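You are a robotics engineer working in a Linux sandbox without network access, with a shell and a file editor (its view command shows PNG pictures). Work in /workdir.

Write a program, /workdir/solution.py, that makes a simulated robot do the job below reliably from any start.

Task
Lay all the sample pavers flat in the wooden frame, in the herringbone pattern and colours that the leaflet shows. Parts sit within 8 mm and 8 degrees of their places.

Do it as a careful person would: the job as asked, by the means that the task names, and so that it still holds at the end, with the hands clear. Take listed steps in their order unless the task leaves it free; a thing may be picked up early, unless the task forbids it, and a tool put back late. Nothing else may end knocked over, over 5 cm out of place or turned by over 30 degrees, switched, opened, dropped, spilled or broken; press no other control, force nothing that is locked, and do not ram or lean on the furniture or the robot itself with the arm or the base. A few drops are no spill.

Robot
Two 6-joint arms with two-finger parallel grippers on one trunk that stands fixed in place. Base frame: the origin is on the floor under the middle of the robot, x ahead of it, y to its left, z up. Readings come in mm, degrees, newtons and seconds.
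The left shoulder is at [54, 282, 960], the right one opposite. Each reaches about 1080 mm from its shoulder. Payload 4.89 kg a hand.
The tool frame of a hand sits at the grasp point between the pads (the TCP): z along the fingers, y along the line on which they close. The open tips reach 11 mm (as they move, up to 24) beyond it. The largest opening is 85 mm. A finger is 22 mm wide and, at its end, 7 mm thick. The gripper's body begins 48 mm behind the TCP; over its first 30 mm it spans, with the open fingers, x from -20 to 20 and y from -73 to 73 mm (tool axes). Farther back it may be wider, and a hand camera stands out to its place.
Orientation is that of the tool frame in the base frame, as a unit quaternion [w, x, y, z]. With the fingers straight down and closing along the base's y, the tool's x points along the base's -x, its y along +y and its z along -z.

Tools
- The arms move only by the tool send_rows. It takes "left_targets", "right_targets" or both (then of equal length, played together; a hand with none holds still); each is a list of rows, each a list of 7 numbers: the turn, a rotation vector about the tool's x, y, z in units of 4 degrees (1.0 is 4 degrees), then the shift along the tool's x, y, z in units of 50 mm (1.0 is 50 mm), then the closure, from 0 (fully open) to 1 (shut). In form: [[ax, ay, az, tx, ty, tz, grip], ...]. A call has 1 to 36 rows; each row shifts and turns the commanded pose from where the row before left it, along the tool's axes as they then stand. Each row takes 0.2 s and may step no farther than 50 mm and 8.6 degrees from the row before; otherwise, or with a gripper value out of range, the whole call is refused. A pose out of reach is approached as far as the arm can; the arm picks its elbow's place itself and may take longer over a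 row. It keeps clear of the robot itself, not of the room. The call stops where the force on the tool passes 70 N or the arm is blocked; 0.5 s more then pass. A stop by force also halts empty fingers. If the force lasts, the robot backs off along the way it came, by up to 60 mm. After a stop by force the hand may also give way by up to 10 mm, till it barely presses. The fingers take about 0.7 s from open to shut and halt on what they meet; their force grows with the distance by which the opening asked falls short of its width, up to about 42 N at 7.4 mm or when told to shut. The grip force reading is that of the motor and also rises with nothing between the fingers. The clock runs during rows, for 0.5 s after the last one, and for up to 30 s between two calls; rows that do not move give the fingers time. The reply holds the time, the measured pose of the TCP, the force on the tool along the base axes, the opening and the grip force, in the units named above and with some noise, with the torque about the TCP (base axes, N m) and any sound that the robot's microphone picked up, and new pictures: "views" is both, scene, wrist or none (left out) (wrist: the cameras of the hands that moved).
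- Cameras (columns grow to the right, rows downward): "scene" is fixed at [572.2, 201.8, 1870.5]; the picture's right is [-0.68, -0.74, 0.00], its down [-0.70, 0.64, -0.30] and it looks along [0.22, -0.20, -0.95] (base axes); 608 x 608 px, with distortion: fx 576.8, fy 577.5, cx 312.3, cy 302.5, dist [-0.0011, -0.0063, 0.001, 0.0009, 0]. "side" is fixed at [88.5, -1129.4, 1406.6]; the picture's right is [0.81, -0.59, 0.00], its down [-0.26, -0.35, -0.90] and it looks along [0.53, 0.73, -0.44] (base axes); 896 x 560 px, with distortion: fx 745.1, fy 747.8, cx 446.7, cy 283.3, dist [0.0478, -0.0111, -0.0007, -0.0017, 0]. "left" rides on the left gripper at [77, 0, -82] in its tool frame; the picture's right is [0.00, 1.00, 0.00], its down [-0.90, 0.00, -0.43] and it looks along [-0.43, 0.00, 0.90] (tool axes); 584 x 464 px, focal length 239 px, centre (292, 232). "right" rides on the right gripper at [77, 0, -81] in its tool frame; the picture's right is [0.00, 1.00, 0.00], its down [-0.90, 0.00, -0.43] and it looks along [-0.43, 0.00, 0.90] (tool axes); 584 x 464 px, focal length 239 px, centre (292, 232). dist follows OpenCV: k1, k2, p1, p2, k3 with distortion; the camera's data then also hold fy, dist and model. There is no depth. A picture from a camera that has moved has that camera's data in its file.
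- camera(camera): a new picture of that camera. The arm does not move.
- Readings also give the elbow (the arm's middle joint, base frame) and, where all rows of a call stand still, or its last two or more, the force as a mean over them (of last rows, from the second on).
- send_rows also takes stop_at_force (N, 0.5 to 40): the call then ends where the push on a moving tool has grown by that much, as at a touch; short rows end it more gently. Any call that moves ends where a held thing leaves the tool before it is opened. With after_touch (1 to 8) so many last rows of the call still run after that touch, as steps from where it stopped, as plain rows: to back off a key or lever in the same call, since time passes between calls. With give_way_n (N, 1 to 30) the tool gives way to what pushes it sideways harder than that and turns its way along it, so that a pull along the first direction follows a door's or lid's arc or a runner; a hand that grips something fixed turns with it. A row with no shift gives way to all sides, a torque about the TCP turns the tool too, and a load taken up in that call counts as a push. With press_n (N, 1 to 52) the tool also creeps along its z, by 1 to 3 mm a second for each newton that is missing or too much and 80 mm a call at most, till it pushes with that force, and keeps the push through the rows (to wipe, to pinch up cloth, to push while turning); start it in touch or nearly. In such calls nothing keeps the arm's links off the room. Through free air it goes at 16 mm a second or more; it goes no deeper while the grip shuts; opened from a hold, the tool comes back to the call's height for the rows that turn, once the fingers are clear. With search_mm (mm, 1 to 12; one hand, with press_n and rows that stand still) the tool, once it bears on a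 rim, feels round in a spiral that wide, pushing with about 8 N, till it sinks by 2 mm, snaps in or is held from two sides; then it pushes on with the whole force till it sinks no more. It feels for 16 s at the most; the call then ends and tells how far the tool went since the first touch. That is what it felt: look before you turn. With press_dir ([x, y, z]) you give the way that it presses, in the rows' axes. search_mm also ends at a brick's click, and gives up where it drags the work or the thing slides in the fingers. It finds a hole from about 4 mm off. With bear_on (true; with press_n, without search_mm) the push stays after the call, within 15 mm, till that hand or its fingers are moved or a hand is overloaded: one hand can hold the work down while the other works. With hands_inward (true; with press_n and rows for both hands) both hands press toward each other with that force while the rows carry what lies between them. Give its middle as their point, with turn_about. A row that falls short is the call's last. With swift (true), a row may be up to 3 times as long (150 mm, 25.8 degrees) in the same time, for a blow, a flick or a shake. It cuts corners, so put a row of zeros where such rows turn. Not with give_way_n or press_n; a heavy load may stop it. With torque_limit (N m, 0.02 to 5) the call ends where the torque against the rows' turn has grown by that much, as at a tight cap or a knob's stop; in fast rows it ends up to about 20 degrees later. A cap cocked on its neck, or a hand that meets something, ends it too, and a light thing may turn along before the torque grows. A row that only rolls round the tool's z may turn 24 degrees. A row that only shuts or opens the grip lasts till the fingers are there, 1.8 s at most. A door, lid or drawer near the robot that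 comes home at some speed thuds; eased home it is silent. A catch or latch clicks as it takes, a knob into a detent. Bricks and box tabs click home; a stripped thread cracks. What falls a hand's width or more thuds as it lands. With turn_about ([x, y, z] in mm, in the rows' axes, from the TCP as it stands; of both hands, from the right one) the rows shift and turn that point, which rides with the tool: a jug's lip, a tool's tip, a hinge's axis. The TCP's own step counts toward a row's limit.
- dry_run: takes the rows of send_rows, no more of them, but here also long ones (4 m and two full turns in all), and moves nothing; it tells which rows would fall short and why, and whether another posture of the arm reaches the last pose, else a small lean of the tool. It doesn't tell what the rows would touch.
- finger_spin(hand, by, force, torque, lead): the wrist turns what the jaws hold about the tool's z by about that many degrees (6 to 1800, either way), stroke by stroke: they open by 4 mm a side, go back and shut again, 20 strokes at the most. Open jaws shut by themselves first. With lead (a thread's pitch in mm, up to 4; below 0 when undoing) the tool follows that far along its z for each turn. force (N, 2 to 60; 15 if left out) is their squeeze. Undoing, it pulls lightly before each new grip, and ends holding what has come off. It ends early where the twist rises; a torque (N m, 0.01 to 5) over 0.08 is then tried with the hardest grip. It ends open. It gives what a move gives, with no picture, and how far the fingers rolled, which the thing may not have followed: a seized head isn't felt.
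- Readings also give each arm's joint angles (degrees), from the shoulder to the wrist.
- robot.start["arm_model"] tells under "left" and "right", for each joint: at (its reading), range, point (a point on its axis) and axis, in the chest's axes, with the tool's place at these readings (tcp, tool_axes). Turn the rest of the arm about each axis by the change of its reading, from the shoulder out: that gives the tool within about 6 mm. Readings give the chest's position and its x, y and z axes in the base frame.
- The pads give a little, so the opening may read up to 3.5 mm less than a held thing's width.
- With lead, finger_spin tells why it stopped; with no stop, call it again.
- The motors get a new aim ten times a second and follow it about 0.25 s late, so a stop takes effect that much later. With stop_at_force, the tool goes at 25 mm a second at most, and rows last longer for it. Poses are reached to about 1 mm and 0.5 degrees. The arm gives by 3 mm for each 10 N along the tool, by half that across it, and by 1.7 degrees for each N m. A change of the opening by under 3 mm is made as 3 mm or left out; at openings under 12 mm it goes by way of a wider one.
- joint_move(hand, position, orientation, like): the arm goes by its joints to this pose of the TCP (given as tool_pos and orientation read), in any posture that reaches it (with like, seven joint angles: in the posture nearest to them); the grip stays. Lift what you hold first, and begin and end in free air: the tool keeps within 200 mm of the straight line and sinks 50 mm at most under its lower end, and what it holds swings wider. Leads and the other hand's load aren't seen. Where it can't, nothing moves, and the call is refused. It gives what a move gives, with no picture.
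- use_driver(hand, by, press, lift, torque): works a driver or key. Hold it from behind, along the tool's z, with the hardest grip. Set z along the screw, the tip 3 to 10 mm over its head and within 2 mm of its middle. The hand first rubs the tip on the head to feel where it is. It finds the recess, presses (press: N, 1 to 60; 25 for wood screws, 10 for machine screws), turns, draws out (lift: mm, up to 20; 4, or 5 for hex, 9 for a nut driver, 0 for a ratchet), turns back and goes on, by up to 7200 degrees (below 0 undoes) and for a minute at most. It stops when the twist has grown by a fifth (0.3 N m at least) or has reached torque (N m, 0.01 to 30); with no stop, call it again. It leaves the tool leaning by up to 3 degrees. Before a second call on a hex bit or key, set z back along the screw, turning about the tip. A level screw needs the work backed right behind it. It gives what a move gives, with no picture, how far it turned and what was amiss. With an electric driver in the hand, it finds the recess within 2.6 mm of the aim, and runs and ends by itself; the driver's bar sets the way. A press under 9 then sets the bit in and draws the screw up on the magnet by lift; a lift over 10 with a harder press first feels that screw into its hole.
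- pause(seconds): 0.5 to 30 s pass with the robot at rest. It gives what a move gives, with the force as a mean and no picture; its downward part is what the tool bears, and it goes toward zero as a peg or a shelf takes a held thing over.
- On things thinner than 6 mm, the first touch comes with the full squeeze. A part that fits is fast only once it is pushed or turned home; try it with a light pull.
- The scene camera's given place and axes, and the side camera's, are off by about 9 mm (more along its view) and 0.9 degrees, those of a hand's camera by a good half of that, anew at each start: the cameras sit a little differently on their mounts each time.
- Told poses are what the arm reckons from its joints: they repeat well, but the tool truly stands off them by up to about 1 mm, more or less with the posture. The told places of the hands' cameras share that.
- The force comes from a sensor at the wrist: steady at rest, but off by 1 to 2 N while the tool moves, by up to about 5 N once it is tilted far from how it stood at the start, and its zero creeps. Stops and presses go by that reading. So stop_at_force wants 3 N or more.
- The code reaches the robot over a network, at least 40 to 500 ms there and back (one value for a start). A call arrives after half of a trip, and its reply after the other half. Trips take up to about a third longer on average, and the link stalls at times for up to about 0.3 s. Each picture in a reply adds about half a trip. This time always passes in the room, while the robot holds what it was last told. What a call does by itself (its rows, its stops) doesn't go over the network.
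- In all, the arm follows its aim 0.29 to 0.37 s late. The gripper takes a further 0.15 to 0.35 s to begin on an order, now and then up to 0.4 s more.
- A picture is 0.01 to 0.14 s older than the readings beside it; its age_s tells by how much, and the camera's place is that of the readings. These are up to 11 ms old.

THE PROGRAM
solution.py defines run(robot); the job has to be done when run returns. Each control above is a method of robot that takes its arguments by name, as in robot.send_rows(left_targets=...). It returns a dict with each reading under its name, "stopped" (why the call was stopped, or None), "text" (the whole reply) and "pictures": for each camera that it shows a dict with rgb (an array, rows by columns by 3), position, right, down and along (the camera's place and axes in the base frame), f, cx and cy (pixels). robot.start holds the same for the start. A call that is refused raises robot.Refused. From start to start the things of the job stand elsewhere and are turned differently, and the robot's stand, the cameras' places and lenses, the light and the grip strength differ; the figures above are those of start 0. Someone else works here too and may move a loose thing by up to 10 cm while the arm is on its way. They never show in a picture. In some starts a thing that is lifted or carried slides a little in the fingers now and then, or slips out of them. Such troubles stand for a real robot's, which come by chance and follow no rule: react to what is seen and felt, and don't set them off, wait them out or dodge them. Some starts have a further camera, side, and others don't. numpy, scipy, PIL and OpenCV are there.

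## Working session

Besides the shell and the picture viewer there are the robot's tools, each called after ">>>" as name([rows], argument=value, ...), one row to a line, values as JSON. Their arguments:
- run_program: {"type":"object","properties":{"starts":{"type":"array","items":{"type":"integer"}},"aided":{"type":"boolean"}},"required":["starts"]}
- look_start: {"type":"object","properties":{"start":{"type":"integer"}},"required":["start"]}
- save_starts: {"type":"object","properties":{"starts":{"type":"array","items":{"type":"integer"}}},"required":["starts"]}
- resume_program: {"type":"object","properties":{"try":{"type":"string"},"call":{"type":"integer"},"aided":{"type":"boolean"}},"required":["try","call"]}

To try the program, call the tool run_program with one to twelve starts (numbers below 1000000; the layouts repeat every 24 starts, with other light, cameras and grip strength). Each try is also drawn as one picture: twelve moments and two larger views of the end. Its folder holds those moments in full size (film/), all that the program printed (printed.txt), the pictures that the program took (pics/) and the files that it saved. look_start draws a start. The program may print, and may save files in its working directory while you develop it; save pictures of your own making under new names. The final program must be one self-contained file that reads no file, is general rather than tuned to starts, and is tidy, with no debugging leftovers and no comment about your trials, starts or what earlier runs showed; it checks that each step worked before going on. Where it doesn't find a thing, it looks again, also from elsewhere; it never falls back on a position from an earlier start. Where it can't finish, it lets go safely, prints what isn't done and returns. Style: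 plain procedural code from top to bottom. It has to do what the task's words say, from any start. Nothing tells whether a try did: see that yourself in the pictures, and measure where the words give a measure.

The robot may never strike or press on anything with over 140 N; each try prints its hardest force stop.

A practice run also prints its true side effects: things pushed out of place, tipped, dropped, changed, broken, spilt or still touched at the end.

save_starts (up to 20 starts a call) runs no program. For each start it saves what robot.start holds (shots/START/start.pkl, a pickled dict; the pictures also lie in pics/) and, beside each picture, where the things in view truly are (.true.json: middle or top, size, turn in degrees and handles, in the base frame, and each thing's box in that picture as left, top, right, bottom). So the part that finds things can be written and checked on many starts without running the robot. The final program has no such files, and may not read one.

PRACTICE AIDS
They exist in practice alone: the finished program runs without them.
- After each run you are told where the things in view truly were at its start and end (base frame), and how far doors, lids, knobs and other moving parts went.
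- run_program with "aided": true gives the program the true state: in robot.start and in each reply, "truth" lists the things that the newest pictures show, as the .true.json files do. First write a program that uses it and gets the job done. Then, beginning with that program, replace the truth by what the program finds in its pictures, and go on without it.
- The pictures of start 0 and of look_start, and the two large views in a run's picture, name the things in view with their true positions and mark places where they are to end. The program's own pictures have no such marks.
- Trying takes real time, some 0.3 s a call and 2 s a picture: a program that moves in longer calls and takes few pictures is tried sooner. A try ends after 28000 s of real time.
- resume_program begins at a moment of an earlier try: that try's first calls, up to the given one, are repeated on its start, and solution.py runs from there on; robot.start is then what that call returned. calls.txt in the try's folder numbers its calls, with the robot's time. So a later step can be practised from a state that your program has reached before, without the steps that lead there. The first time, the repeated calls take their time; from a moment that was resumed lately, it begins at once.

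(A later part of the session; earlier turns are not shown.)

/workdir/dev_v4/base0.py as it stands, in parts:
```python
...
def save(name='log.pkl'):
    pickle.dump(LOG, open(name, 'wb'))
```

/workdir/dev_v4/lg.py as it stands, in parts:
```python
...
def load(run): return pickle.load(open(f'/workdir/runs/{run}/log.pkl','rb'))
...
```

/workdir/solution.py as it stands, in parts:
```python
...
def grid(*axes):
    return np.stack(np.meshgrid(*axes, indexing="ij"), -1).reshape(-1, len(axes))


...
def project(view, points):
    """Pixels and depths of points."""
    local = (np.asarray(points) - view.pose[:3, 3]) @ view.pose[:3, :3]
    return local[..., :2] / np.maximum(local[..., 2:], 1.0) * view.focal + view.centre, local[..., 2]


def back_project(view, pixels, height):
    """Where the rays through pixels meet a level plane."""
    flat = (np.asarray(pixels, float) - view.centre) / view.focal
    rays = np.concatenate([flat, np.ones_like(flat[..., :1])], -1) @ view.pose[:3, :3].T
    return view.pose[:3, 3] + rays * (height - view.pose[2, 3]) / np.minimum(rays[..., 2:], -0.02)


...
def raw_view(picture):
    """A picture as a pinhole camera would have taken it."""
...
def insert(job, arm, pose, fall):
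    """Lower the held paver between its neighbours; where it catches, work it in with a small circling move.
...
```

View /workdir/runs/017_start246/film.png

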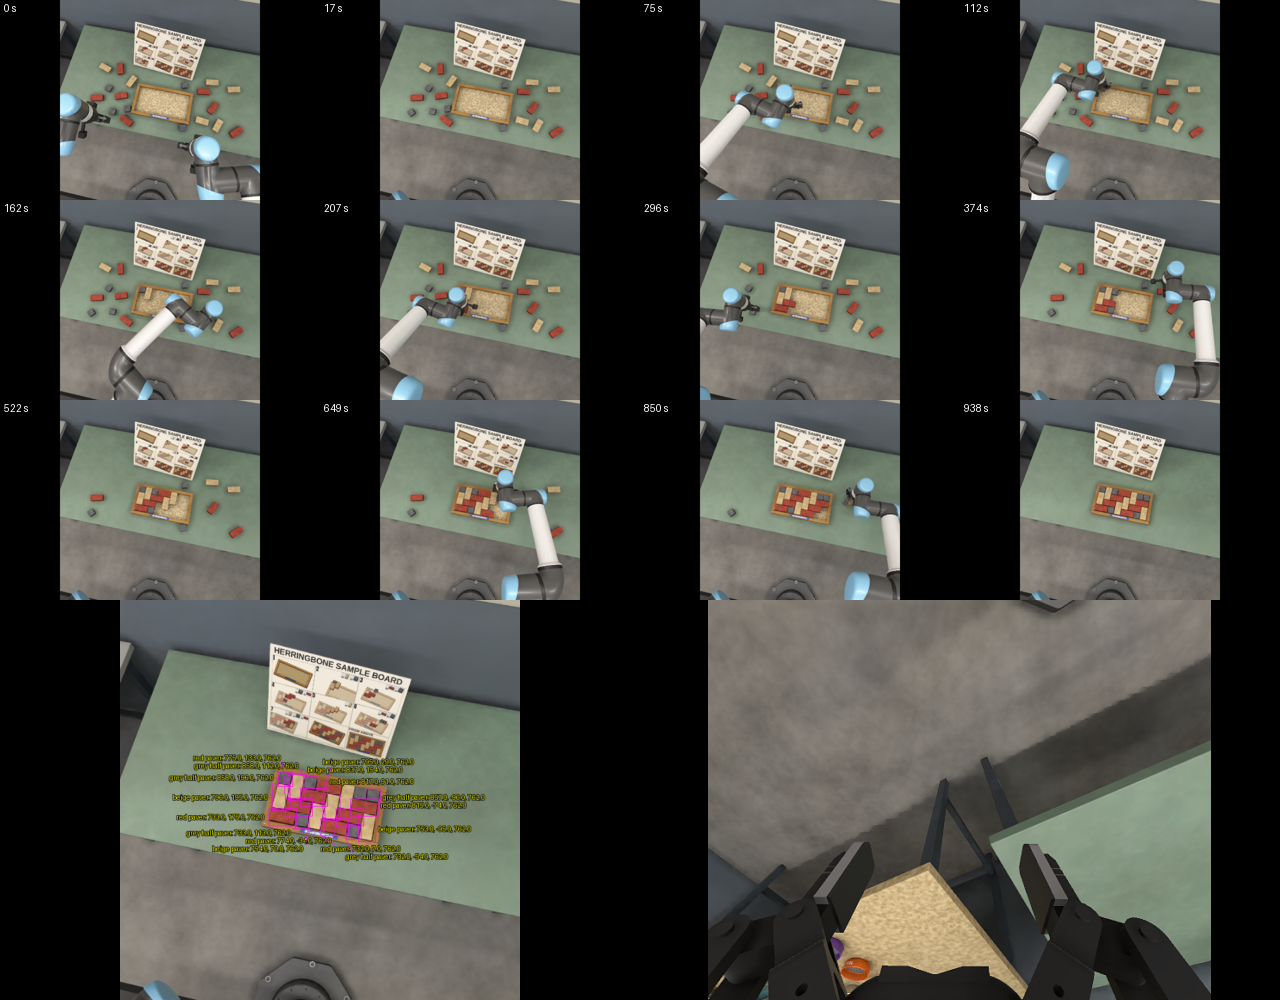

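```bash
cd /workdir; ls runs/017_start246/pics | tail -8; cat > dev/endmont.py <<'EOF'
import sys, glob, numpy as np, cv2
from PIL import Image
tiles=[]
for d in sorted(glob.glob('/workdir/runs/%s_start*'%sys.argv[1])):
    im=np.array(Image.open(sorted(glob.glob(d+'/film/*'))[-1]).convert('RGB')).astype(np.float32)+2
    red=(np.log(im[...,0]/im[...,1])>0.7)&(im[...,0]>70)&(np.log(im[...,2]/im[...,1])>-0.35)
    r=cv2.blur(np.float32(red),(61,61)); y,x=np.unravel_index(r.argmax(),r.shape)
    t=cv2.getRectSubPix(im-2,(200,150),(float(x),float(y)))
    t=np.clip(cv2.resize(t,(400,300),interpolation=cv2.INTER_CUBIC),0,255).astype(np.uint8)
    cv2.putText(t,d.split('start')[-1],(5,22),0,0.8,(255,255,0),2); tiles.append(t)
while len(tiles)%4: tiles.append(tiles[0]*0)
Image.fromarray(np.vstack([np.hstack(tiles[i:i+4]) for i in range(0,len(tiles),4)])).save('/workdir/v/end%s.png'%sys.argv[1])
EOF
python3 dev/endmont.py 017; for d in runs/017_*; do echo $d $(grep -c . $d/printed.txt) $(cmp $d/solution.py solution.py && echo same); done
```

```text
483_left.json
483_left.png
485_left.json
485_left.png
487_left.json
487_left.png
489_left.json
489_left.png
runs/017_start240 1 same
runs/017_start241 1 same
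runs/017_start242 2 same
runs/017_start243 1 same
runs/017_start244 2 same
runs/017_start245 2 same
runs/017_start246 3 same
runs/017_start247 1 same
runs/017_start248 2 same
runs/017_start249 1 same
runs/017_start250 1 same
runs/017_start251 2 same
```

View /workdir/v/end017.png

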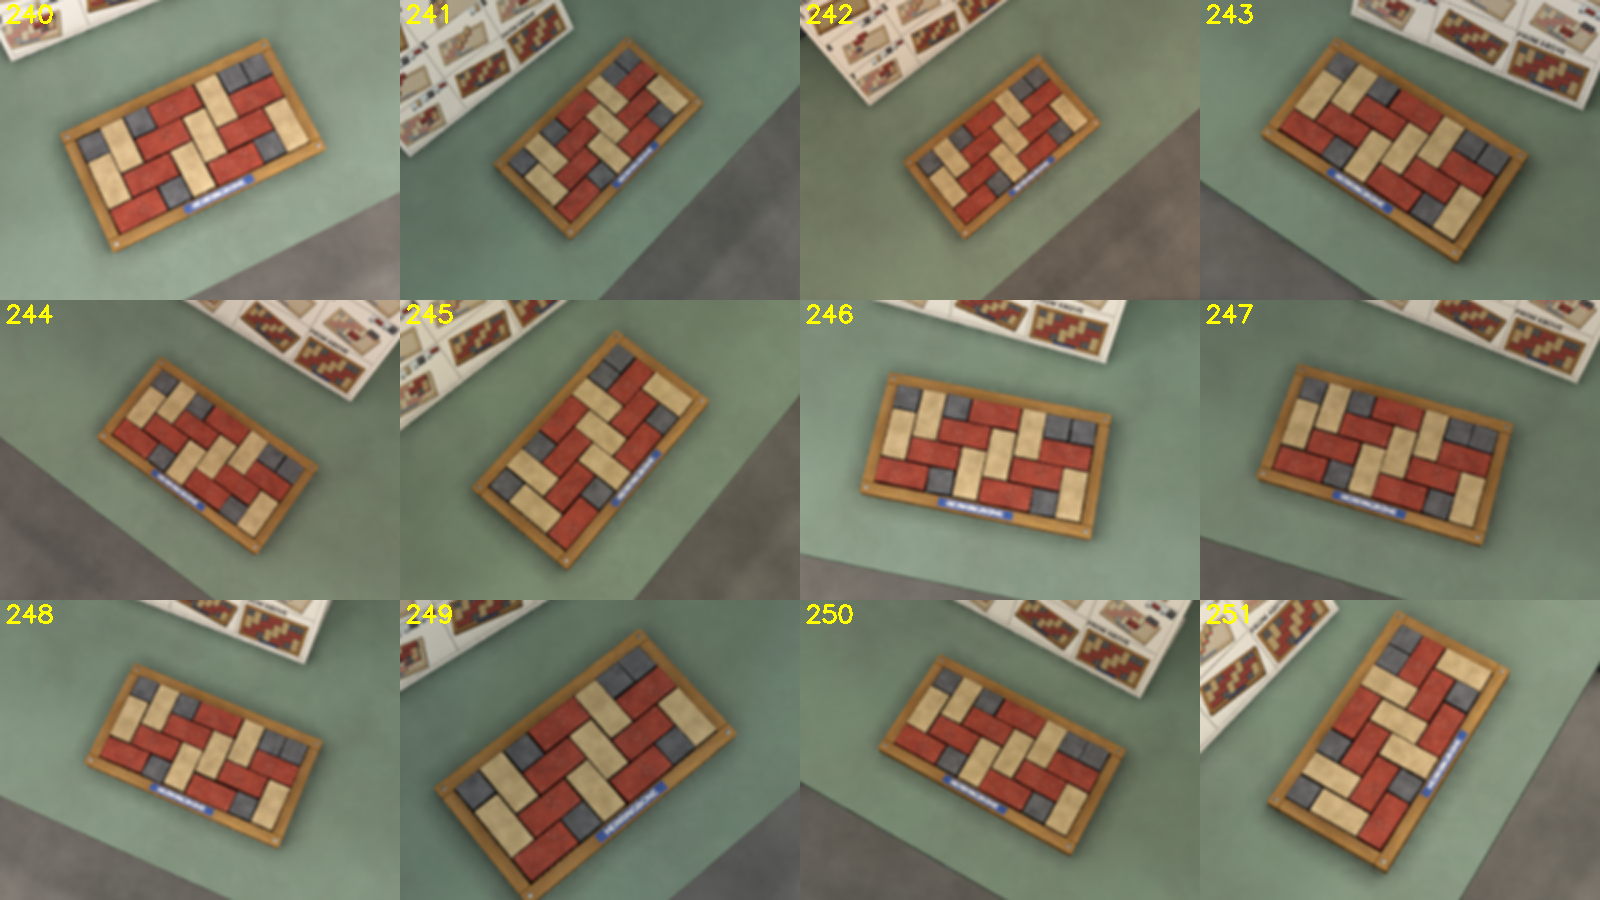

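>>> run_program(starts=[252,253,254,255,256,257,258,259,260,261,262,263], aided=false)

```text
start 252: the program ran to its end; ended at 810 s after 429 calls; force stops 0; side effects: none; picture: runs/018_start252/film.png
truly, at the start (base frame, mm): grey half paver middle [746.0, 135.0, 752.0], turned -114.0 degrees; beige paver middle [648.0, -325.0, 752.0], turned -152.0 degrees; beige paver middle [1071.0, 254.0, 752.0], turned -77.0 degrees; grey half paver middle [695.0, 319.0, 752.0], turned -1.0 degrees; red paver middle [913.0, -430.0, 752.0], turned -33.0 degrees; red paver middle [900.0, 269.0, 752.0], turned 178.0 degrees; red paver middle [644.0, 3.0, 752.0], turned -131.0 degrees; red paver middle [710.0, -593.0, 752.0], turned 92.0 degrees; grey half paver middle [809.0, -463.0, 752.0], turned -25.0 degrees; beige paver middle [962.0, -246.0, 752.0], turned -99.0 degrees; beige paver middle [791.0, 223.0, 752.0], turned -3.0 degrees; beige paver middle [778.0, -348.0, 752.0], turned -11.0 degrees; grey half paver middle [805.0, 329.0, 752.0], turned 91.0 degrees; grey half paver middle [910.0, 135.0, 752.0], turned 116.0 degrees; red paver middle [663.0, 209.0, 752.0], turned 78.0 degrees; red paver middle [631.0, -145.0, 752.0], turned -3.0 degrees
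truly, at the end (base frame, mm): grey half paver middle [857.0, -37.0, 762.0], turned -91.0 degrees; beige paver middle [837.0, -164.0, 762.0], turned 180.0 degrees; beige paver middle [755.0, -81.0, 762.0], turned 0.0 degrees; grey half paver middle [733.0, -206.0, 762.0], turned 91.0 degrees; red paver middle [775.0, -184.0, 762.0], turned 90.0 degrees; red paver middle [816.0, -59.0, 762.0], turned -90.0 degrees; red paver middle [775.0, -17.0, 762.0], turned -90.0 degrees; red paver middle [817.0, -225.0, 762.0], turned -89.0 degrees; grey half paver middle [858.0, -205.0, 762.0], turned 90.0 degrees; beige paver middle [836.0, 3.0, 762.0], turned -180.0 degrees; beige paver middle [795.0, -122.0, 762.0], turned 0.0 degrees; beige paver middle [795.0, 46.0, 762.0], turned 0.0 degrees; grey half paver middle [733.0, -39.0, 762.0], turned 92.0 degrees; grey half paver middle [857.0, 45.0, 762.0], turned 90.0 degrees; red paver middle [858.0, -101.0, 762.0], turned 89.0 degrees; red paver middle [733.0, 24.0, 762.0], turned 90.0 degrees
Setback: a paver slipped out of the fingers
All pavers are laid.

start 253: the program ran to its end; ended at 996 s after 471 calls; force stops 0; side effects: none; picture: runs/018_start253/film.png
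truly, at the start (base frame, mm): grey half paver middle [852.0, 534.0, 752.0], turned 138.0 degrees; beige paver middle [633.0, -122.0, 752.0], turned 91.0 degrees; beige paver middle [631.0, 69.0, 752.0], turned -126.0 degrees; grey half paver middle [664.0, 174.0, 752.0], turned -63.0 degrees; red paver middle [861.0, -364.0, 752.0], turned -125.0 degrees; red paver middle [936.0, 202.0, 752.0], turned -64.0 degrees; red paver middle [783.0, 345.0, 752.0], turned -87.0 degrees; red paver middle [944.0, -93.0, 752.0], turned -18.0 degrees; grey half paver middle [958.0, -456.0, 752.0], turned 117.0 degrees; beige paver middle [887.0, -254.0, 752.0], turned 82.0 degrees; beige paver middle [874.0, 357.0, 752.0], turned -56.0 degrees; beige paver middle [787.0, -252.0, 752.0], turned -12.0 degrees; grey half paver middle [756.0, 461.0, 752.0], turned -75.0 degrees; grey half paver middle [1096.0, 375.0, 752.0], turned 179.0 degrees; red paver middle [685.0, 306.0, 752.0], turned -4.0 degrees; red paver middle [700.0, -409.0, 752.0], turned -112.0 degrees
truly, at the end (base frame, mm): grey half paver middle [857.0, 62.0, 762.0], turned 0.0 degrees; beige paver middle [793.0, 145.0, 762.0], turned 1.0 degrees; beige paver middle [838.0, 103.0, 762.0], turned -180.0 degrees; grey half paver middle [732.0, 61.0, 762.0], turned -89.0 degrees; red paver middle [857.0, 0.0, 762.0], turned -90.0 degrees; red paver middle [732.0, 125.0, 762.0], turned 90.0 degrees; red paver middle [816.0, 41.0, 762.0], turned -90.0 degrees; red paver middle [816.0, -124.0, 762.0], turned 90.0 degrees; grey half paver middle [857.0, -147.0, 762.0], turned -90.0 degrees; beige paver middle [794.0, -21.0, 762.0], turned 0.0 degrees; beige paver middle [753.0, -146.0, 762.0], turned 1.0 degrees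; beige paver middle [837.0, -63.0, 762.0], turned 0.0 degrees; grey half paver middle [857.0, 145.0, 762.0], turned -89.0 degrees; grey half paver middle [733.0, -105.0, 762.0], turned -179.0 degrees; red paver middle [775.0, 83.0, 762.0], turned 90.0 degrees; red paver middle [775.0, -84.0, 762.0], turned -90.0 degrees
Setback: the fingers missed a paver
Setback: a paver slipped out of the fingers
Setback: a paver slipped out of the fingers
All pavers are laid.

start 254: the program ran to its end; ended at 782 s after 420 calls; force stops 0; side effects: none; picture: runs/018_start254/film.png
truly, at the start (base frame, mm): grey half paver middle [838.0, 336.0, 752.0], turned 85.0 degrees; beige paver middle [813.0, -406.0, 752.0], turned 180.0 degrees; beige paver middle [945.0, 25.0, 752.0], turned -164.0 degrees; grey half paver middle [754.0, 96.0, 752.0], turned 146.0 degrees; red paver middle [685.0, -448.0, 752.0], turned 172.0 degrees; red paver middle [633.0, 39.0, 752.0], turned 130.0 degrees; red paver middle [975.0, 331.0, 752.0], turned 1.0 degrees; red paver middle [632.0, -128.0, 752.0], turned 80.0 degrees; grey half paver middle [1022.0, -550.0, 752.0], turned -72.0 degrees; beige paver middle [859.0, -505.0, 752.0], turned 59.0 degrees; beige paver middle [833.0, 204.0, 752.0], turned 118.0 degrees; beige paver middle [869.0, -662.0, 752.0], turned -23.0 degrees; grey half paver middle [660.0, 288.0, 752.0], turned -81.0 degrees; grey half paver middle [969.0, 113.0, 752.0], turned 152.0 degrees; red paver middle [741.0, 215.0, 752.0], turned 82.0 degrees; red paver middle [654.0, -634.0, 752.0], turned 33.0 degrees
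truly, at the end (base frame, mm): grey half paver middle [732.0, -89.0, 762.0], turned 91.0 degrees; beige paver middle [837.0, -47.0, 762.0], turned 180.0 degrees; beige paver middle [754.0, -296.0, 762.0], turned -180.0 degrees; grey half paver middle [857.0, -88.0, 762.0], turned -179.0 degrees; red paver middle [733.0, -192.0, 762.0], turned -90.0 degrees; red paver middle [858.0, -150.0, 762.0], turned -90.0 degrees; red paver middle [816.0, -275.0, 762.0], turned -90.0 degrees; red paver middle [816.0, -110.0, 762.0], turned 90.0 degrees; grey half paver middle [732.0, -254.0, 762.0], turned -91.0 degrees; beige paver middle [836.0, -212.0, 762.0], turned 0.0 degrees; beige paver middle [794.0, -6.0, 762.0], turned -179.0 degrees; beige paver middle [754.0, -130.0, 762.0], turned -1.0 degrees; grey half paver middle [857.0, -5.0, 762.0], turned -90.0 degrees; grey half paver middle [858.0, -296.0, 762.0], turned 1.0 degrees; red paver middle [733.0, -26.0, 762.0], turned 90.0 degrees; red paver middle [774.0, -234.0, 762.0], turned 90.0 degrees
All pavers are laid.

start 255: the program ran to its end; ended at 976 s after 434 calls; force stops 0; side effects: none; picture: runs/018_start255/film.png
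truly, at the start (base frame, mm): grey half paver middle [793.0, 316.0, 752.0], turned -176.0 degrees; beige paver middle [671.0, -226.0, 752.0], turned -90.0 degrees; beige paver middle [1027.0, 188.0, 752.0], turned 41.0 degrees; grey half paver middle [658.0, 399.0, 752.0], turned 8.0 degrees; red paver middle [959.0, -135.0, 752.0], turned 76.0 degrees; red paver middle [646.0, 12.0, 752.0], turned -51.0 degrees; red paver middle [732.0, 229.0, 752.0], turned 77.0 degrees; red paver middle [663.0, -517.0, 752.0], turned 164.0 degrees; grey half paver middle [743.0, -370.0, 752.0], turned 147.0 degrees; beige paver middle [954.0, -284.0, 752.0], turned 46.0 degrees; beige paver middle [629.0, 164.0, 752.0], turned -48.0 degrees; beige paver middle [1005.0, -461.0, 752.0], turned -105.0 degrees; grey half paver middle [812.0, 410.0, 752.0], turned -38.0 degrees; grey half paver middle [649.0, 273.0, 752.0], turned 53.0 degrees; red paver middle [924.0, 82.0, 752.0], turned 82.0 degrees; red paver middle [649.0, -418.0, 752.0], turned 68.0 degrees
truly, at the end (base frame, mm): grey half paver middle [857.0, 12.0, 762.0], turned 91.0 degrees; beige paver middle [795.0, -71.0, 762.0], turned 180.0 degrees; beige paver middle [754.0, -29.0, 762.0], turned -1.0 degrees; grey half paver middle [732.0, -154.0, 762.0], turned 1.0 degrees; red paver middle [816.0, -175.0, 762.0], turned 91.0 degrees; red paver middle [734.0, 74.0, 762.0], turned 90.0 degrees; red paver middle [776.0, 33.0, 762.0], turned 90.0 degrees; red paver middle [732.0, -92.0, 762.0], turned -90.0 degrees; grey half paver middle [857.0, -154.0, 762.0], turned -90.0 degrees; beige paver middle [794.0, 95.0, 762.0], turned 0.0 degrees; beige paver middle [837.0, 53.0, 762.0], turned 0.0 degrees; beige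 paver middle [753.0, -196.0, 762.0], turned -180.0 degrees; grey half paver middle [734.0, 12.0, 762.0], turned -90.0 degrees; grey half paver middle [858.0, 95.0, 762.0], turned 91.0 degrees; red paver middle [774.0, -133.0, 762.0], turned -90.0 degrees; red paver middle [857.0, -50.0, 762.0], turned 90.0 degrees
All pavers are laid.

start 256: the program ran to its end; ended at 804 s after 423 calls; force stops 0; side effects: none; picture: runs/018_start256/film.png
truly, at the start (base frame, mm): grey half paver middle [930.0, 350.0, 752.0], turned 66.0 degrees; beige paver middle [815.0, -476.0, 752.0], turned 122.0 degrees; beige paver middle [924.0, 199.0, 752.0], turned 116.0 degrees; grey half paver middle [701.0, 351.0, 752.0], turned 6.0 degrees; red paver middle [919.0, -248.0, 752.0], turned 20.0 degrees; red paver middle [906.0, 521.0, 752.0], turned 9.0 degrees; red paver middle [643.0, 61.0, 752.0], turned -120.0 degrees; red paver middle [705.0, -282.0, 752.0], turned -54.0 degrees; grey half paver middle [946.0, -329.0, 752.0], turned 22.0 degrees; beige paver middle [650.0, -152.0, 752.0], turned 85.0 degrees; beige paver middle [830.0, 320.0, 752.0], turned -90.0 degrees; beige paver middle [1018.0, -341.0, 752.0], turned 75.0 degrees; grey half paver middle [1019.0, 310.0, 752.0], turned -19.0 degrees; grey half paver middle [645.0, 423.0, 752.0], turned 149.0 degrees; red paver middle [789.0, 490.0, 752.0], turned 131.0 degrees; red paver middle [976.0, -469.0, 752.0], turned 11.0 degrees
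truly, at the end (base frame, mm): grey half paver middle [858.0, 61.0, 762.0], turned 1.0 degrees; beige paver middle [795.0, -22.0, 762.0], turned 180.0 degrees; beige paver middle [754.0, 19.0, 762.0], turned -179.0 degrees; grey half paver middle [857.0, 145.0, 762.0], turned 0.0 degrees; red paver middle [816.0, 40.0, 762.0], turned 90.0 degrees; red paver middle [774.0, -84.0, 762.0], turned 90.0 degrees; red paver middle [734.0, 124.0, 762.0], turned -89.0 degrees; red paver middle [858.0, -3.0, 762.0], turned 89.0 degrees; grey half paver middle [855.0, -146.0, 762.0], turned 92.0 degrees; beige paver middle [837.0, 103.0, 762.0], turned 180.0 degrees; beige paver middle [795.0, 146.0, 762.0], turned -179.0 degrees; beige paver middle [752.0, -147.0, 762.0], turned 0.0 degrees; grey half paver middle [732.0, -106.0, 762.0], turned -1.0 degrees; grey half paver middle [735.0, 61.0, 762.0], turned 90.0 degrees; red paver middle [733.0, -43.0, 762.0], turned -90.0 degrees; red paver middle [814.0, -125.0, 762.0], turned 90.0 degrees
All pavers are laid.

start 257: the program ran to its end; ended at 1036 s after 469 calls; force stops 0; side effects: none; picture: runs/018_start257/film.png
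truly, at the start (base frame, mm): grey half paver middle [841.0, 430.0, 752.0], turned -147.0 degrees; beige paver middle [744.0, -543.0, 752.0], turned 53.0 degrees; beige paver middle [714.0, 430.0, 752.0], turned 1.0 degrees; grey half paver middle [771.0, 183.0, 752.0], turned -5.0 degrees; red paver middle [915.0, -419.0, 752.0], turned -104.0 degrees; red paver middle [624.0, 360.0, 752.0], turned 71.0 degrees; red paver middle [846.0, 279.0, 752.0], turned -86.0 degrees; red paver middle [827.0, -303.0, 752.0], turned -146.0 degrees; grey half paver middle [714.0, -309.0, 752.0], turned -94.0 degrees; beige paver middle [945.0, -211.0, 752.0], turned 63.0 degrees; beige paver middle [773.0, 320.0, 752.0], turned 73.0 degrees; beige paver middle [1036.0, -436.0, 752.0], turned -159.0 degrees; grey half paver middle [955.0, 62.0, 752.0], turned -131.0 degrees; grey half paver middle [916.0, 221.0, 752.0], turned 25.0 degrees; red paver middle [649.0, 209.0, 752.0], turned 110.0 degrees; red paver middle [809.0, -410.0, 752.0], turned 93.0 degrees
truly, at the end (base frame, mm): grey half paver middle [733.0, 13.0, 762.0], turned -179.0 degrees; beige paver middle [837.0, -114.0, 762.0], turned 0.0 degrees; beige paver middle [795.0, -73.0, 762.0], turned 0.0 degrees; grey half paver middle [858.0, 94.0, 762.0], turned 0.0 degrees; red paver middle [858.0, -53.0, 762.0], turned -90.0 degrees; red paver middle [733.0, -94.0, 762.0], turned 90.0 degrees; red paver middle [815.0, -10.0, 762.0], turned 90.0 degrees; red paver middle [733.0, 74.0, 762.0], turned -89.0 degrees; grey half paver middle [857.0, -156.0, 762.0], turned 0.0 degrees; beige paver middle [837.0, 52.0, 762.0], turned 0.0 degrees; beige paver middle [793.0, 96.0, 762.0], turned 0.0 degrees; beige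 paver middle [753.0, -196.0, 762.0], turned -179.0 degrees; grey half paver middle [732.0, -156.0, 762.0], turned -89.0 degrees; grey half paver middle [857.0, 9.0, 762.0], turned -90.0 degrees; red paver middle [774.0, 32.0, 762.0], turned 90.0 degrees; red paver middle [817.0, -176.0, 762.0], turned -90.0 degrees
Setback: a paver slipped out of the fingers
Setback: the fingers missed a paver
Setback: a paver slipped out of the fingers
All pavers are laid.

start 258: the program ran to its end; ended at 857 s after 433 calls; force stops 0; side effects: none; picture: runs/018_start258/film.png
truly, at the start (base frame, mm): grey half paver middle [1031.0, 248.0, 752.0], turned -173.0 degrees; beige paver middle [739.0, -305.0, 752.0], turned 142.0 degrees; beige paver middle [811.0, 341.0, 752.0], turned -121.0 degrees; grey half paver middle [644.0, 350.0, 752.0], turned 145.0 degrees; red paver middle [641.0, -191.0, 752.0], turned -101.0 degrees; red paver middle [630.0, 176.0, 752.0], turned -71.0 degrees; red paver middle [771.0, 175.0, 752.0], turned -16.0 degrees; red paver middle [631.0, -57.0, 752.0], turned -180.0 degrees; grey half paver middle [752.0, -510.0, 752.0], turned 98.0 degrees; beige paver middle [908.0, -367.0, 752.0], turned 105.0 degrees; beige paver middle [623.0, 61.0, 752.0], turned -65.0 degrees; beige paver middle [1000.0, -484.0, 752.0], turned -60.0 degrees; grey half paver middle [681.0, 453.0, 752.0], turned -137.0 degrees; grey half paver middle [892.0, 193.0, 752.0], turned -36.0 degrees; red paver middle [675.0, 258.0, 752.0], turned 2.0 degrees; red paver middle [928.0, -276.0, 752.0], turned -176.0 degrees
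truly, at the end (base frame, mm): grey half paver middle [734.0, -154.0, 762.0], turned 180.0 degrees; beige paver middle [793.0, 95.0, 762.0], turned -180.0 degrees; beige paver middle [752.0, -31.0, 762.0], turned -180.0 degrees; grey half paver middle [857.0, 11.0, 762.0], turned 90.0 degrees; red paver middle [775.0, 32.0, 762.0], turned -90.0 degrees; red paver middle [733.0, -93.0, 762.0], turned 90.0 degrees; red paver middle [816.0, -9.0, 762.0], turned 90.0 degrees; red paver middle [731.0, 73.0, 762.0], turned -90.0 degrees; grey half paver middle [856.0, -154.0, 762.0], turned -180.0 degrees; beige paver middle [837.0, -114.0, 762.0], turned 180.0 degrees; beige paver middle [836.0, 53.0, 762.0], turned 0.0 degrees; beige paver middle [754.0, -195.0, 762.0], turned 0.0 degrees; grey half paver middle [733.0, 10.0, 762.0], turned 178.0 degrees; grey half paver middle [856.0, 95.0, 762.0], turned 1.0 degrees; red paver middle [815.0, -176.0, 762.0], turned 90.0 degrees; red paver middle [857.0, -52.0, 762.0], turned -90.0 degrees
Setback: the fingers missed a paver
All pavers are laid.

start 259: the program ran to its end; ended at 974 s after 460 calls; force stops 0; side effects: none; picture: runs/018_start259/film.png
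truly, at the start (base frame, mm): grey half paver middle [899.0, 355.0, 752.0], turned -94.0 degrees; beige paver middle [694.0, -170.0, 752.0], turned -171.0 degrees; beige paver middle [966.0, 227.0, 752.0], turned -69.0 degrees; grey half paver middle [696.0, 402.0, 752.0], turned 83.0 degrees; red paver middle [794.0, -467.0, 752.0], turned 168.0 degrees; red paver middle [687.0, 281.0, 752.0], turned 13.0 degrees; red paver middle [791.0, 537.0, 752.0], turned -105.0 degrees; red paver middle [901.0, -347.0, 752.0], turned 169.0 degrees; grey half paver middle [713.0, -248.0, 752.0], turned -16.0 degrees; beige paver middle [962.0, 75.0, 752.0], turned 73.0 degrees; beige paver middle [828.0, 325.0, 752.0], turned -78.0 degrees; beige paver middle [1009.0, -440.0, 752.0], turned 39.0 degrees; grey half paver middle [1113.0, 366.0, 752.0], turned 7.0 degrees; grey half paver middle [1056.0, 290.0, 752.0], turned 135.0 degrees; red paver middle [660.0, 136.0, 752.0], turned 76.0 degrees; red paver middle [960.0, -226.0, 752.0], turned 92.0 degrees
truly, at the end (base frame, mm): grey half paver middle [857.0, 195.0, 762.0], turned -90.0 degrees; beige paver middle [794.0, 195.0, 762.0], turned 180.0 degrees; beige paver middle [837.0, 153.0, 762.0], turned 0.0 degrees; grey half paver middle [858.0, 112.0, 762.0], turned 1.0 degrees; red paver middle [776.0, -33.0, 762.0], turned -90.0 degrees; red paver middle [733.0, 173.0, 762.0], turned 90.0 degrees; red paver middle [733.0, 7.0, 762.0], turned -90.0 degrees; red paver middle [816.0, 91.0, 762.0], turned -90.0 degrees; grey half paver middle [859.0, -56.0, 762.0], turned 90.0 degrees; beige paver middle [754.0, 70.0, 762.0], turned 3.0 degrees; beige paver middle [838.0, -13.0, 762.0], turned 0.0 degrees;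 beige paver middle [753.0, -96.0, 762.0], turned 0.0 degrees; grey half paver middle [733.0, -55.0, 762.0], turned -1.0 degrees; grey half paver middle [733.0, 111.0, 762.0], turned 93.0 degrees; red paver middle [817.0, -75.0, 762.0], turned 89.0 degrees; red paver middle [774.0, 134.0, 762.0], turned 90.0 degrees
Setback: a paver slipped out of the fingers
All pavers are laid.

start 260: the program ran to its end; ended at 1022 s after 495 calls; force stops 0; side effects: none; picture: runs/018_start260/film.png
truly, at the start (base frame, mm): grey half paver middle [894.0, 119.0, 752.0], turned -40.0 degrees; beige paver middle [668.0, -396.0, 752.0], turned -173.0 degrees; beige paver middle [784.0, 228.0, 752.0], turned 3.0 degrees; grey half paver middle [630.0, 304.0, 752.0], turned -110.0 degrees; red paver middle [808.0, -673.0, 752.0], turned -10.0 degrees; red paver middle [643.0, 42.0, 752.0], turned 83.0 degrees; red paver middle [804.0, 140.0, 752.0], turned -64.0 degrees; red paver middle [751.0, -543.0, 752.0], turned 81.0 degrees; grey half paver middle [1069.0, -390.0, 752.0], turned 155.0 degrees; beige paver middle [963.0, -109.0, 752.0], turned 88.0 degrees; beige paver middle [922.0, 343.0, 752.0], turned 93.0 degrees; beige paver middle [856.0, -478.0, 752.0], turned 20.0 degrees; grey half paver middle [815.0, 303.0, 752.0], turned -153.0 degrees; grey half paver middle [708.0, 354.0, 752.0], turned 169.0 degrees; red paver middle [676.0, 145.0, 752.0], turned 11.0 degrees; red paver middle [631.0, -241.0, 752.0], turned 109.0 degrees
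truly, at the end (base frame, mm): grey half paver middle [857.0, -5.0, 762.0], turned -1.0 degrees; beige paver middle [836.0, -48.0, 762.0], turned 180.0 degrees; beige paver middle [795.0, -5.0, 762.0], turned -1.0 degrees; grey half paver middle [733.0, -89.0, 762.0], turned -88.0 degrees; red paver middle [816.0, -275.0, 762.0], turned 90.0 degrees; red paver middle [858.0, -152.0, 762.0], turned 90.0 degrees; red paver middle [733.0, -26.0, 762.0], turned 90.0 degrees; red paver middle [774.0, -235.0, 762.0], turned -90.0 degrees; grey half paver middle [857.0, -296.0, 762.0], turned 90.0 degrees; beige paver middle [754.0, -296.0, 762.0], turned 0.0 degrees; beige paver middle [755.0, -131.0, 762.0], turned 1.0 degrees; beige paver middle [837.0, -213.0, 762.0], turned 0.0 degrees; grey half paver middle [858.0, -90.0, 762.0], turned -88.0 degrees; grey half paver middle [858.0, -255.0, 762.0], turned -89.0 degrees; red paver middle [733.0, -194.0, 762.0], turned 90.0 degrees; red paver middle [817.0, -111.0, 762.0], turned -89.0 degrees
Setback: a paver slipped out of the fingers
Setback: a paver slipped out of the fingers
Setback: a paver slipped out of the fingers
All pavers are laid.

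start 261: the program ran to its end; ended at 907 s after 470 calls; force stops 0; side effects: none; picture: runs/018_start261/film.png
truly, at the start (base frame, mm): grey half paver middle [991.0, 142.0, 752.0], turned -76.0 degrees; beige paver middle [963.0, -10.0, 752.0], turned -40.0 degrees; beige paver middle [1015.0, 437.0, 752.0], turned -15.0 degrees; grey half paver middle [650.0, 352.0, 752.0], turned -92.0 degrees; red paver middle [894.0, -326.0, 752.0], turned 121.0 degrees; red paver middle [667.0, 228.0, 752.0], turned 153.0 degrees; red paver middle [643.0, 136.0, 752.0], turned -36.0 degrees; red paver middle [980.0, -174.0, 752.0], turned -109.0 degrees; grey half paver middle [939.0, -413.0, 752.0], turned 161.0 degrees; beige paver middle [875.0, -489.0, 752.0], turned 6.0 degrees; beige paver middle [809.0, 263.0, 752.0], turned 18.0 degrees; beige paver middle [621.0, -66.0, 752.0], turned -59.0 degrees; grey half paver middle [738.0, 447.0, 752.0], turned -50.0 degrees; grey half paver middle [905.0, 195.0, 752.0], turned -49.0 degrees; red paver middle [624.0, 39.0, 752.0], turned 10.0 degrees; red paver middle [694.0, -299.0, 752.0], turned 31.0 degrees
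truly, at the end (base frame, mm): grey half paver middle [732.0, -154.0, 762.0], turned -90.0 degrees; beige paver middle [753.0, -196.0, 762.0], turned 0.0 degrees; beige paver middle [753.0, -29.0, 762.0], turned 0.0 degrees; grey half paver middle [857.0, 13.0, 762.0], turned -180.0 degrees; red paver middle [859.0, -51.0, 762.0], turned -90.0 degrees; red paver middle [733.0, -93.0, 762.0], turned -90.0 degrees; red paver middle [774.0, 32.0, 762.0], turned 90.0 degrees; red paver middle [817.0, -175.0, 762.0], turned -90.0 degrees; grey half paver middle [858.0, -196.0, 762.0], turned -90.0 degrees; beige paver middle [795.0, -71.0, 762.0], turned 0.0 degrees; beige paver middle [795.0, 96.0, 762.0], turned 0.0 degrees; beige paver middle [837.0, 53.0, 762.0], turned 0.0 degrees; grey half paver middle [732.0, 12.0, 762.0], turned -89.0 degrees; grey half paver middle [857.0, 94.0, 762.0], turned 0.0 degrees; red paver middle [732.0, 74.0, 762.0], turned 90.0 degrees; red paver middle [816.0, -9.0, 762.0], turned 90.0 degrees
Setback: a paver slipped out of the fingers
Setback: a paver slipped out of the fingers
All pavers are laid.

start 262: the program ran to its end; ended at 882 s after 468 calls; force stops 0; side effects: none; picture: runs/018_start262/film.png
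truly, at the start (base frame, mm): grey half paver middle [997.0, 312.0, 752.0], turned -17.0 degrees; beige paver middle [684.0, -357.0, 752.0], turned -9.0 degrees; beige paver middle [950.0, 157.0, 752.0], turned 96.0 degrees; grey half paver middle [681.0, 390.0, 752.0], turned -113.0 degrees; red paver middle [851.0, -529.0, 752.0], turned 90.0 degrees; red paver middle [646.0, 6.0, 752.0], turned 148.0 degrees; red paver middle [782.0, 348.0, 752.0], turned -98.0 degrees; red paver middle [683.0, -519.0, 752.0], turned 126.0 degrees; grey half paver middle [973.0, -343.0, 752.0], turned 77.0 degrees; beige paver middle [845.0, -286.0, 752.0], turned 172.0 degrees; beige paver middle [711.0, 202.0, 752.0], turned 8.0 degrees; beige paver middle [780.0, -498.0, 752.0], turned 108.0 degrees; grey half paver middle [868.0, 273.0, 752.0], turned -114.0 degrees; grey half paver middle [822.0, 205.0, 752.0], turned 79.0 degrees; red paver middle [686.0, 271.0, 752.0], turned -12.0 degrees; red paver middle [628.0, -240.0, 752.0], turned 93.0 degrees
truly, at the end (base frame, mm): grey half paver middle [734.0, -156.0, 762.0], turned -1.0 degrees; beige paver middle [837.0, -113.0, 762.0], turned 0.0 degrees; beige paver middle [754.0, -31.0, 762.0], turned -179.0 degrees; grey half paver middle [733.0, 11.0, 762.0], turned -180.0 degrees; red paver middle [815.0, -175.0, 762.0], turned -91.0 degrees; red paver middle [733.0, 73.0, 762.0], turned -90.0 degrees; red paver middle [733.0, -92.0, 762.0], turned -90.0 degrees; red paver middle [858.0, -51.0, 762.0], turned -91.0 degrees; grey half paver middle [856.0, -196.0, 762.0], turned -179.0 degrees; beige paver middle [838.0, 53.0, 762.0], turned -180.0 degrees; beige paver middle [795.0, 95.0, 762.0], turned 0.0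 degrees; beige paver middle [796.0, -71.0, 762.0], turned 180.0 degrees; grey half paver middle [858.0, 13.0, 762.0], turned 180.0 degrees; grey half paver middle [857.0, 96.0, 762.0], turned 89.0 degrees; red paver middle [816.0, -8.0, 762.0], turned 90.0 degrees; red paver middle [774.0, 32.0, 762.0], turned 90.0 degrees
Setback: a paver slipped out of the fingers
Setback: the fingers missed a paver
Setback: a paver slipped out of the fingers
All pavers are laid.

start 263: the program ran to its end; ended at 971 s after 437 calls; force stops 0; side effects: none; picture: runs/018_start263/film.png
truly, at the start (base frame, mm): grey half paver middle [784.0, 203.0, 752.0], turned 83.0 degrees; beige paver middle [628.0, -186.0, 752.0], turned 159.0 degrees; beige paver middle [886.0, 215.0, 752.0], turned 165.0 degrees; grey half paver middle [666.0, 338.0, 752.0], turned -40.0 degrees; red paver middle [673.0, -300.0, 752.0], turned -152.0 degrees; red paver middle [720.0, 445.0, 752.0], turned -179.0 degrees; red paver middle [884.0, 362.0, 752.0], turned -78.0 degrees; red paver middle [643.0, -434.0, 752.0], turned -4.0 degrees; grey half paver middle [949.0, -96.0, 752.0], turned -168.0 degrees; beige paver middle [946.0, -294.0, 752.0], turned -52.0 degrees; beige paver middle [785.0, 328.0, 752.0], turned -25.0 degrees; beige paver middle [773.0, -353.0, 752.0], turned 124.0 degrees; grey half paver middle [681.0, 195.0, 752.0], turned -153.0 degrees; grey half paver middle [962.0, 10.0, 752.0], turned 93.0 degrees; red paver middle [630.0, 108.0, 752.0], turned -150.0 degrees; red paver middle [878.0, -550.0, 752.0], turned 83.0 degrees
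truly, at the end (base frame, mm): grey half paver middle [857.0, 13.0, 762.0], turned 1.0 degrees; beige paver middle [836.0, 54.0, 762.0], turned 180.0 degrees; beige paver middle [796.0, 96.0, 762.0], turned -180.0 degrees; grey half paver middle [733.0, 12.0, 762.0], turned -2.0 degrees; red paver middle [774.0, 32.0, 762.0], turned -90.0 degrees; red paver middle [733.0, -93.0, 762.0], turned -89.0 degrees; red paver middle [816.0, -10.0, 762.0], turned 90.0 degrees; red paver middle [856.0, -52.0, 762.0], turned 90.0 degrees; grey half paver middle [857.0, -196.0, 762.0], turned -90.0 degrees; beige paver middle [836.0, -114.0, 762.0], turned 0.0 degrees; beige paver middle [754.0, -29.0, 762.0], turned 0.0 degrees; beige paver middle [793.0, -71.0, 762.0], turned 180.0 degrees; grey half paver middle [858.0, 96.0, 762.0], turned -180.0 degrees; grey half paver middle [733.0, -155.0, 762.0], turned 91.0 degrees; red paver middle [733.0, 74.0, 762.0], turned -90.0 degrees; red paver middle [817.0, -175.0, 762.0], turned -91.0 degrees
Setback: the fingers met something on the way to a paver
All pavers are laid.
```

```bash
cd /workdir; head -20 runs/017_start245/calls.txt; ls runs/017_start245/pics | head -30 | tr '\n' ' '; cat runs/017_start245/pics/$(ls runs/017_start245/pics | grep json | sed -n 20p)
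```

```text
1 3.1 s send_rows
2 6.0 s send_rows
3 6.1 s camera
4 11.5 s send_rows
5 11.7 s camera
6 14.2 s send_rows
7 14.4 s camera
8 18.4 s send_rows
9 18.6 s camera
10 26.8 s send_rows
11 27.1 s camera
12 30.7 s send_rows
13 30.9 s camera
14 35.3 s send_rows
15 35.5 s camera
16 38.2 s send_rows
17 38.4 s camera
18 46.6 s send_rows
19 51.3 s send_rows
20 51.5 s camera
000_left.json 000_left.png 000_right.json 000_right.png 000_scene.json 000_scene.png 000_side.json 000_side.png 004_scene.json 004_scene.png 007_right.json 007_right.png 009_right.json 009_right.png 012_right.json 012_right.png 015_right.json 015_right.png 017_right.json 017_right.png 020_right.json 020_right.png 022_right.json 022_right.png 026_left.json 026_left.png 029_left.json 029_left.png 032_left.json 032_left.png {"position": [698.7, 353.5, 900.9], "right": [0.6301, 0.7765, -0.0013], "down": [0.7016, -0.5685, 0.4297], "along": [0.3328, -0.2716, -0.903], "f": 239.4, "cx": 292.0, "cy": 232.0, "age_s": 0.038}
```

```bash
cd /workdir; python3 dev/endmont.py 018; cat > /tmp/miss.py <<'EOF'
import glob, json, sys, numpy as np, cv2
from PIL import Image
rows=[]
for d in sys.argv[1:]:
    calls=[l.split() for l in open(d+'/calls.txt')]
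    cams=[i for i,c in enumerate(calls) if c[3]=='camera']
    js=[f for f in sorted(glob.glob(d+'/pics/*.json')) if '/000_' not in f]
    assert len(js)==len(cams),(len(js),len(cams))
    P=[json.load(open(f)) for f in js]
    z=np.array([p['position'][2] for p in P])
    out=[]
    for k in range(16,len(js)-3):
        if abs(z[k]-z[k+1])>1 and z[k+1]>960 and abs(z[k]-911)<9 and cams[k+1]-cams[k]>=5: out.append(k)
    print(d,[(k,calls[cams[k]][1],cams[k+1]-cams[k],z[k],z[k+1]) for k in out])
EOF
python3 /tmp/miss.py runs/017_start245 runs/017_start248 runs/017_start251 runs/018_start253 runs/018_start257 runs/018_start258 runs/018_start262 runs/018_start263; python3 -c "
import glob,json
print([round(json.load(open(f))['position'][2]) for f in sorted(glob.glob('runs/018_start258/pics/*.json'))])"
```

```text
runs/017_start245 [(18, '122.1', 8, np.float64(909.3), np.float64(995.7))]
runs/017_start248 [(22, '150.7', 8, np.float64(909.5), np.float64(993.2))]
runs/017_start251 [(46, '356.1', 8, np.float64(910.2), np.float64(995.2))]
runs/018_start253 [(22, '145.8', 8, np.float64(910.6), np.float64(993.1)), (82, '667.2', 7, np.float64(909.6), np.float64(995.3))]
runs/018_start257 [(51, '425.8', 8, np.float64(913.2), np.float64(996.5))]
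runs/018_start258 [(47, '354.7', 8, np.float64(910.4), np.float64(995.4))]
runs/018_start262 [(34, '228.9', 7, np.float64(908.9), np.float64(994.1)), (43, '293.0', 8, np.float64(909.5), np.float64(994.3)), (99, '755.4', 7, np.float64(910.1), np.float64(978.4))]
runs/018_start263 []
[1148, 1135, 1935, 1166, 1935, 1018, 1020, 920, 960, 940, 910, 935, 1020, 922, 961, 942, 912, 937, 909, 901, 898, 912, 910, 901, 897, 912, 910, 902, 898, 910, 929, 911, 902, 898, 910, 910, 902, 898, 911, 910, 901, 896, 909, 910, 901, 896, 911, 909, 901, 898, 912, 910, 995, 945, 945, 945, 910, 902, 897, 909, 910, 901, 896, 911, 912, 902, 898, 911, 911, 902, 899, 911, 910, 901, 897, 912, 910, 901, 898, 911, 910, 901, 897, 911, 903, 909, 900, 895, 911, 911, 902, 898, 912, 912, 912, 902, 898, 911, 896, 909, 900, 896, 910, 929, 928, 928, 928, 928, 928, 927]
```

View /workdir/v/end018.png

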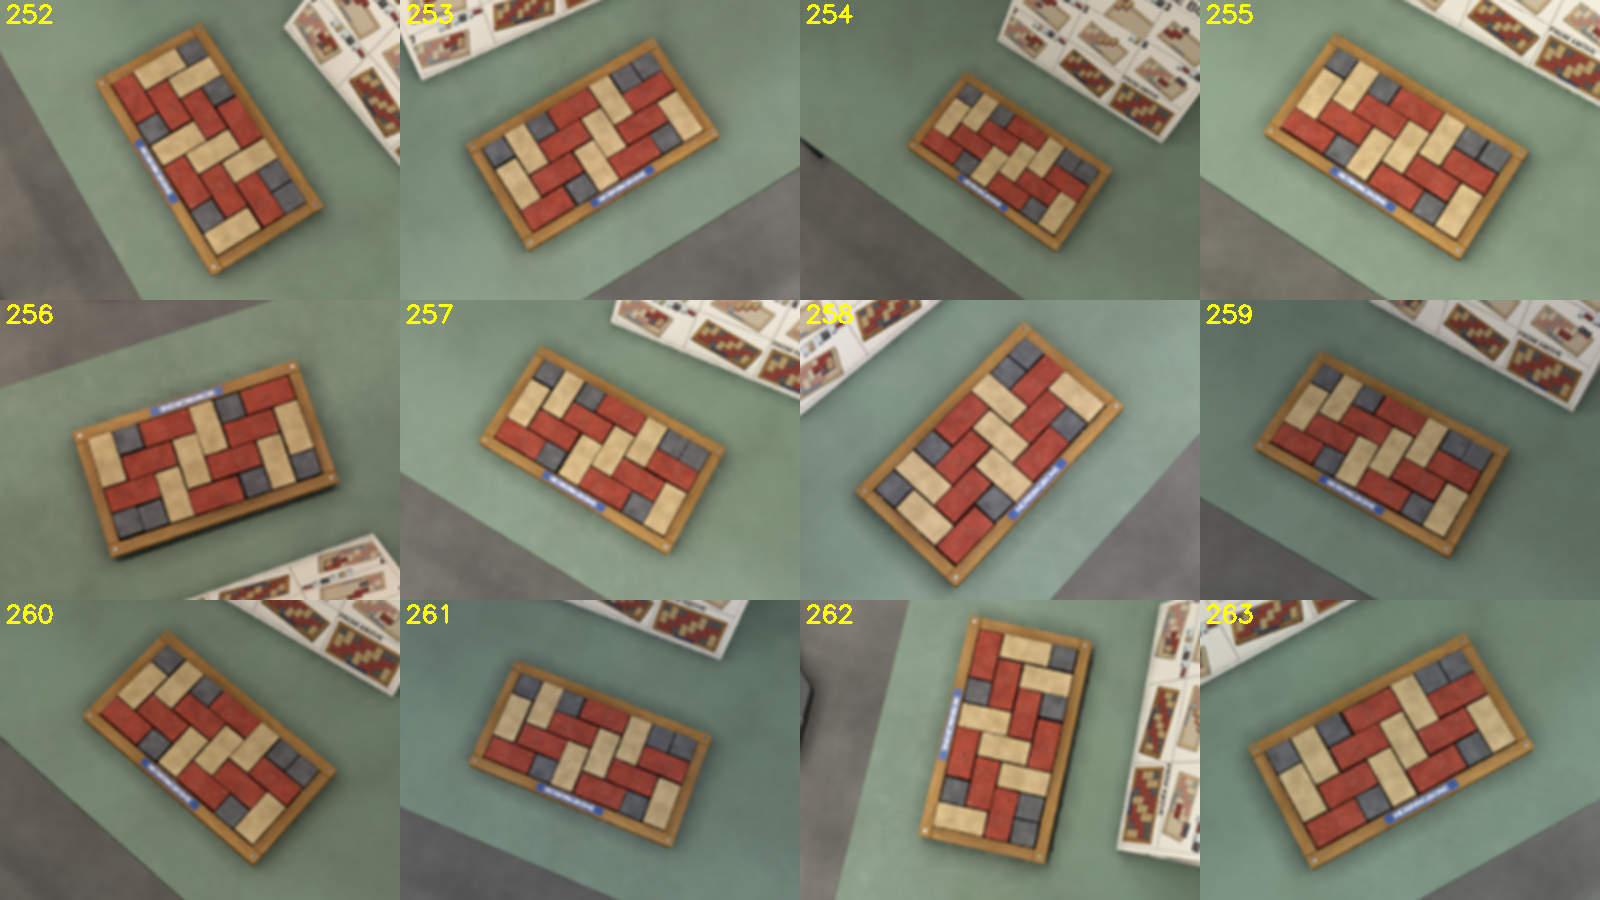

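```bash
cd /workdir; python3 -c "
import glob,json
print([(i,round(json.load(open(f))['position'][2])) for i,f in enumerate([f for f in sorted(glob.glob('runs/018_start263/pics/*.json')) if '/000_' not in f])][14:])"
cat > /tmp/miss2.py <<'EOF'
import glob, json, sys, numpy as np, cv2
from PIL import Image
sys.path.insert(0,'/workdir')
import solution as S
cases=[a.split(':') for a in sys.argv[1:]]
cols=[]
for d,k in cases:
    k=int(k); js=[f for f in sorted(glob.glob('runs/'+d+'/pics/*.json')) if '/000_' not in f]
    vs=[]
    for f in js[k:k+2]:
        p=json.load(open(f)); p['rgb']=np.array(Image.open(f[:-4]+'png')); vs.append(S.raw_view(p))
    c=S.back_project(vs[1],np.array([292,232+30.]),764.)
    span=np.arange(120,-120,-1.0)
    pts=S.grid(span,span,[0])+c
    t=[]
    for v in vs:
        px,dep=S.project(v,pts); im=cv2.remap(v.rgb,np.float32(px.reshape(240,240,2)),None,cv2.INTER_LINEAR).astype(np.uint8)
        cv2.drawMarker(im,(120,120),(255,0,255),cv2.MARKER_CROSS,10); t.append(im)
    cv2.putText(t[0],d[-3:],(3,18),0,0.6,(255,255,0),2); cols.append(np.vstack(t))
Image.fromarray(np.hstack(cols)).save('v/a.png')
EOF
python3 /tmp/miss2.py 017_start245:18 017_start248:22 017_start251:46 018_start253:22 018_start257:51 018_start258:47 018_start262:43
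```

```text
[(14, 910), (15, 995), (16, 945), (17, 945), (18, 945), (19, 910), (20, 901), (21, 898), (22, 911), (23, 908), (24, 900), (25, 896), (26, 910), (27, 910), (28, 900), (29, 896), (30, 910), (31, 910), (32, 901), (33, 897), (34, 910), (35, 910), (36, 901), (37, 898), (38, 912), (39, 911), (40, 902), (41, 899), (42, 911), (43, 910), (44, 901), (45, 896), (46, 910), (47, 911), (48, 901), (49, 897), (50, 912), (51, 910), (52, 902), (53, 898), (54, 912), (55, 910), (56, 902), (57, 897), (58, 912), (59, 911), (60, 902), (61, 898), (62, 911), (63, 909), (64, 901), (65, 897), (66, 910), (67, 908), (68, 899), (69, 894), (70, 911), (71, 911), (72, 902), (73, 900), (74, 912), (75, 929), (76, 912), (77, 911), (78, 902), (79, 898), (80, 910), (81, 913), (82, 909), (83, 901), (84, 898), (85, 912), (86, 910), (87, 901), (88, 899), (89, 911), (90, 911), (91, 902), (92, 898), (93, 911), (94, 867), (95, 909), (96, 900), (97, 897), (98, 911), (99, 927), (100, 928), (101, 928), (102, 927), (103, 928), (104, 928), (105, 928)]
```

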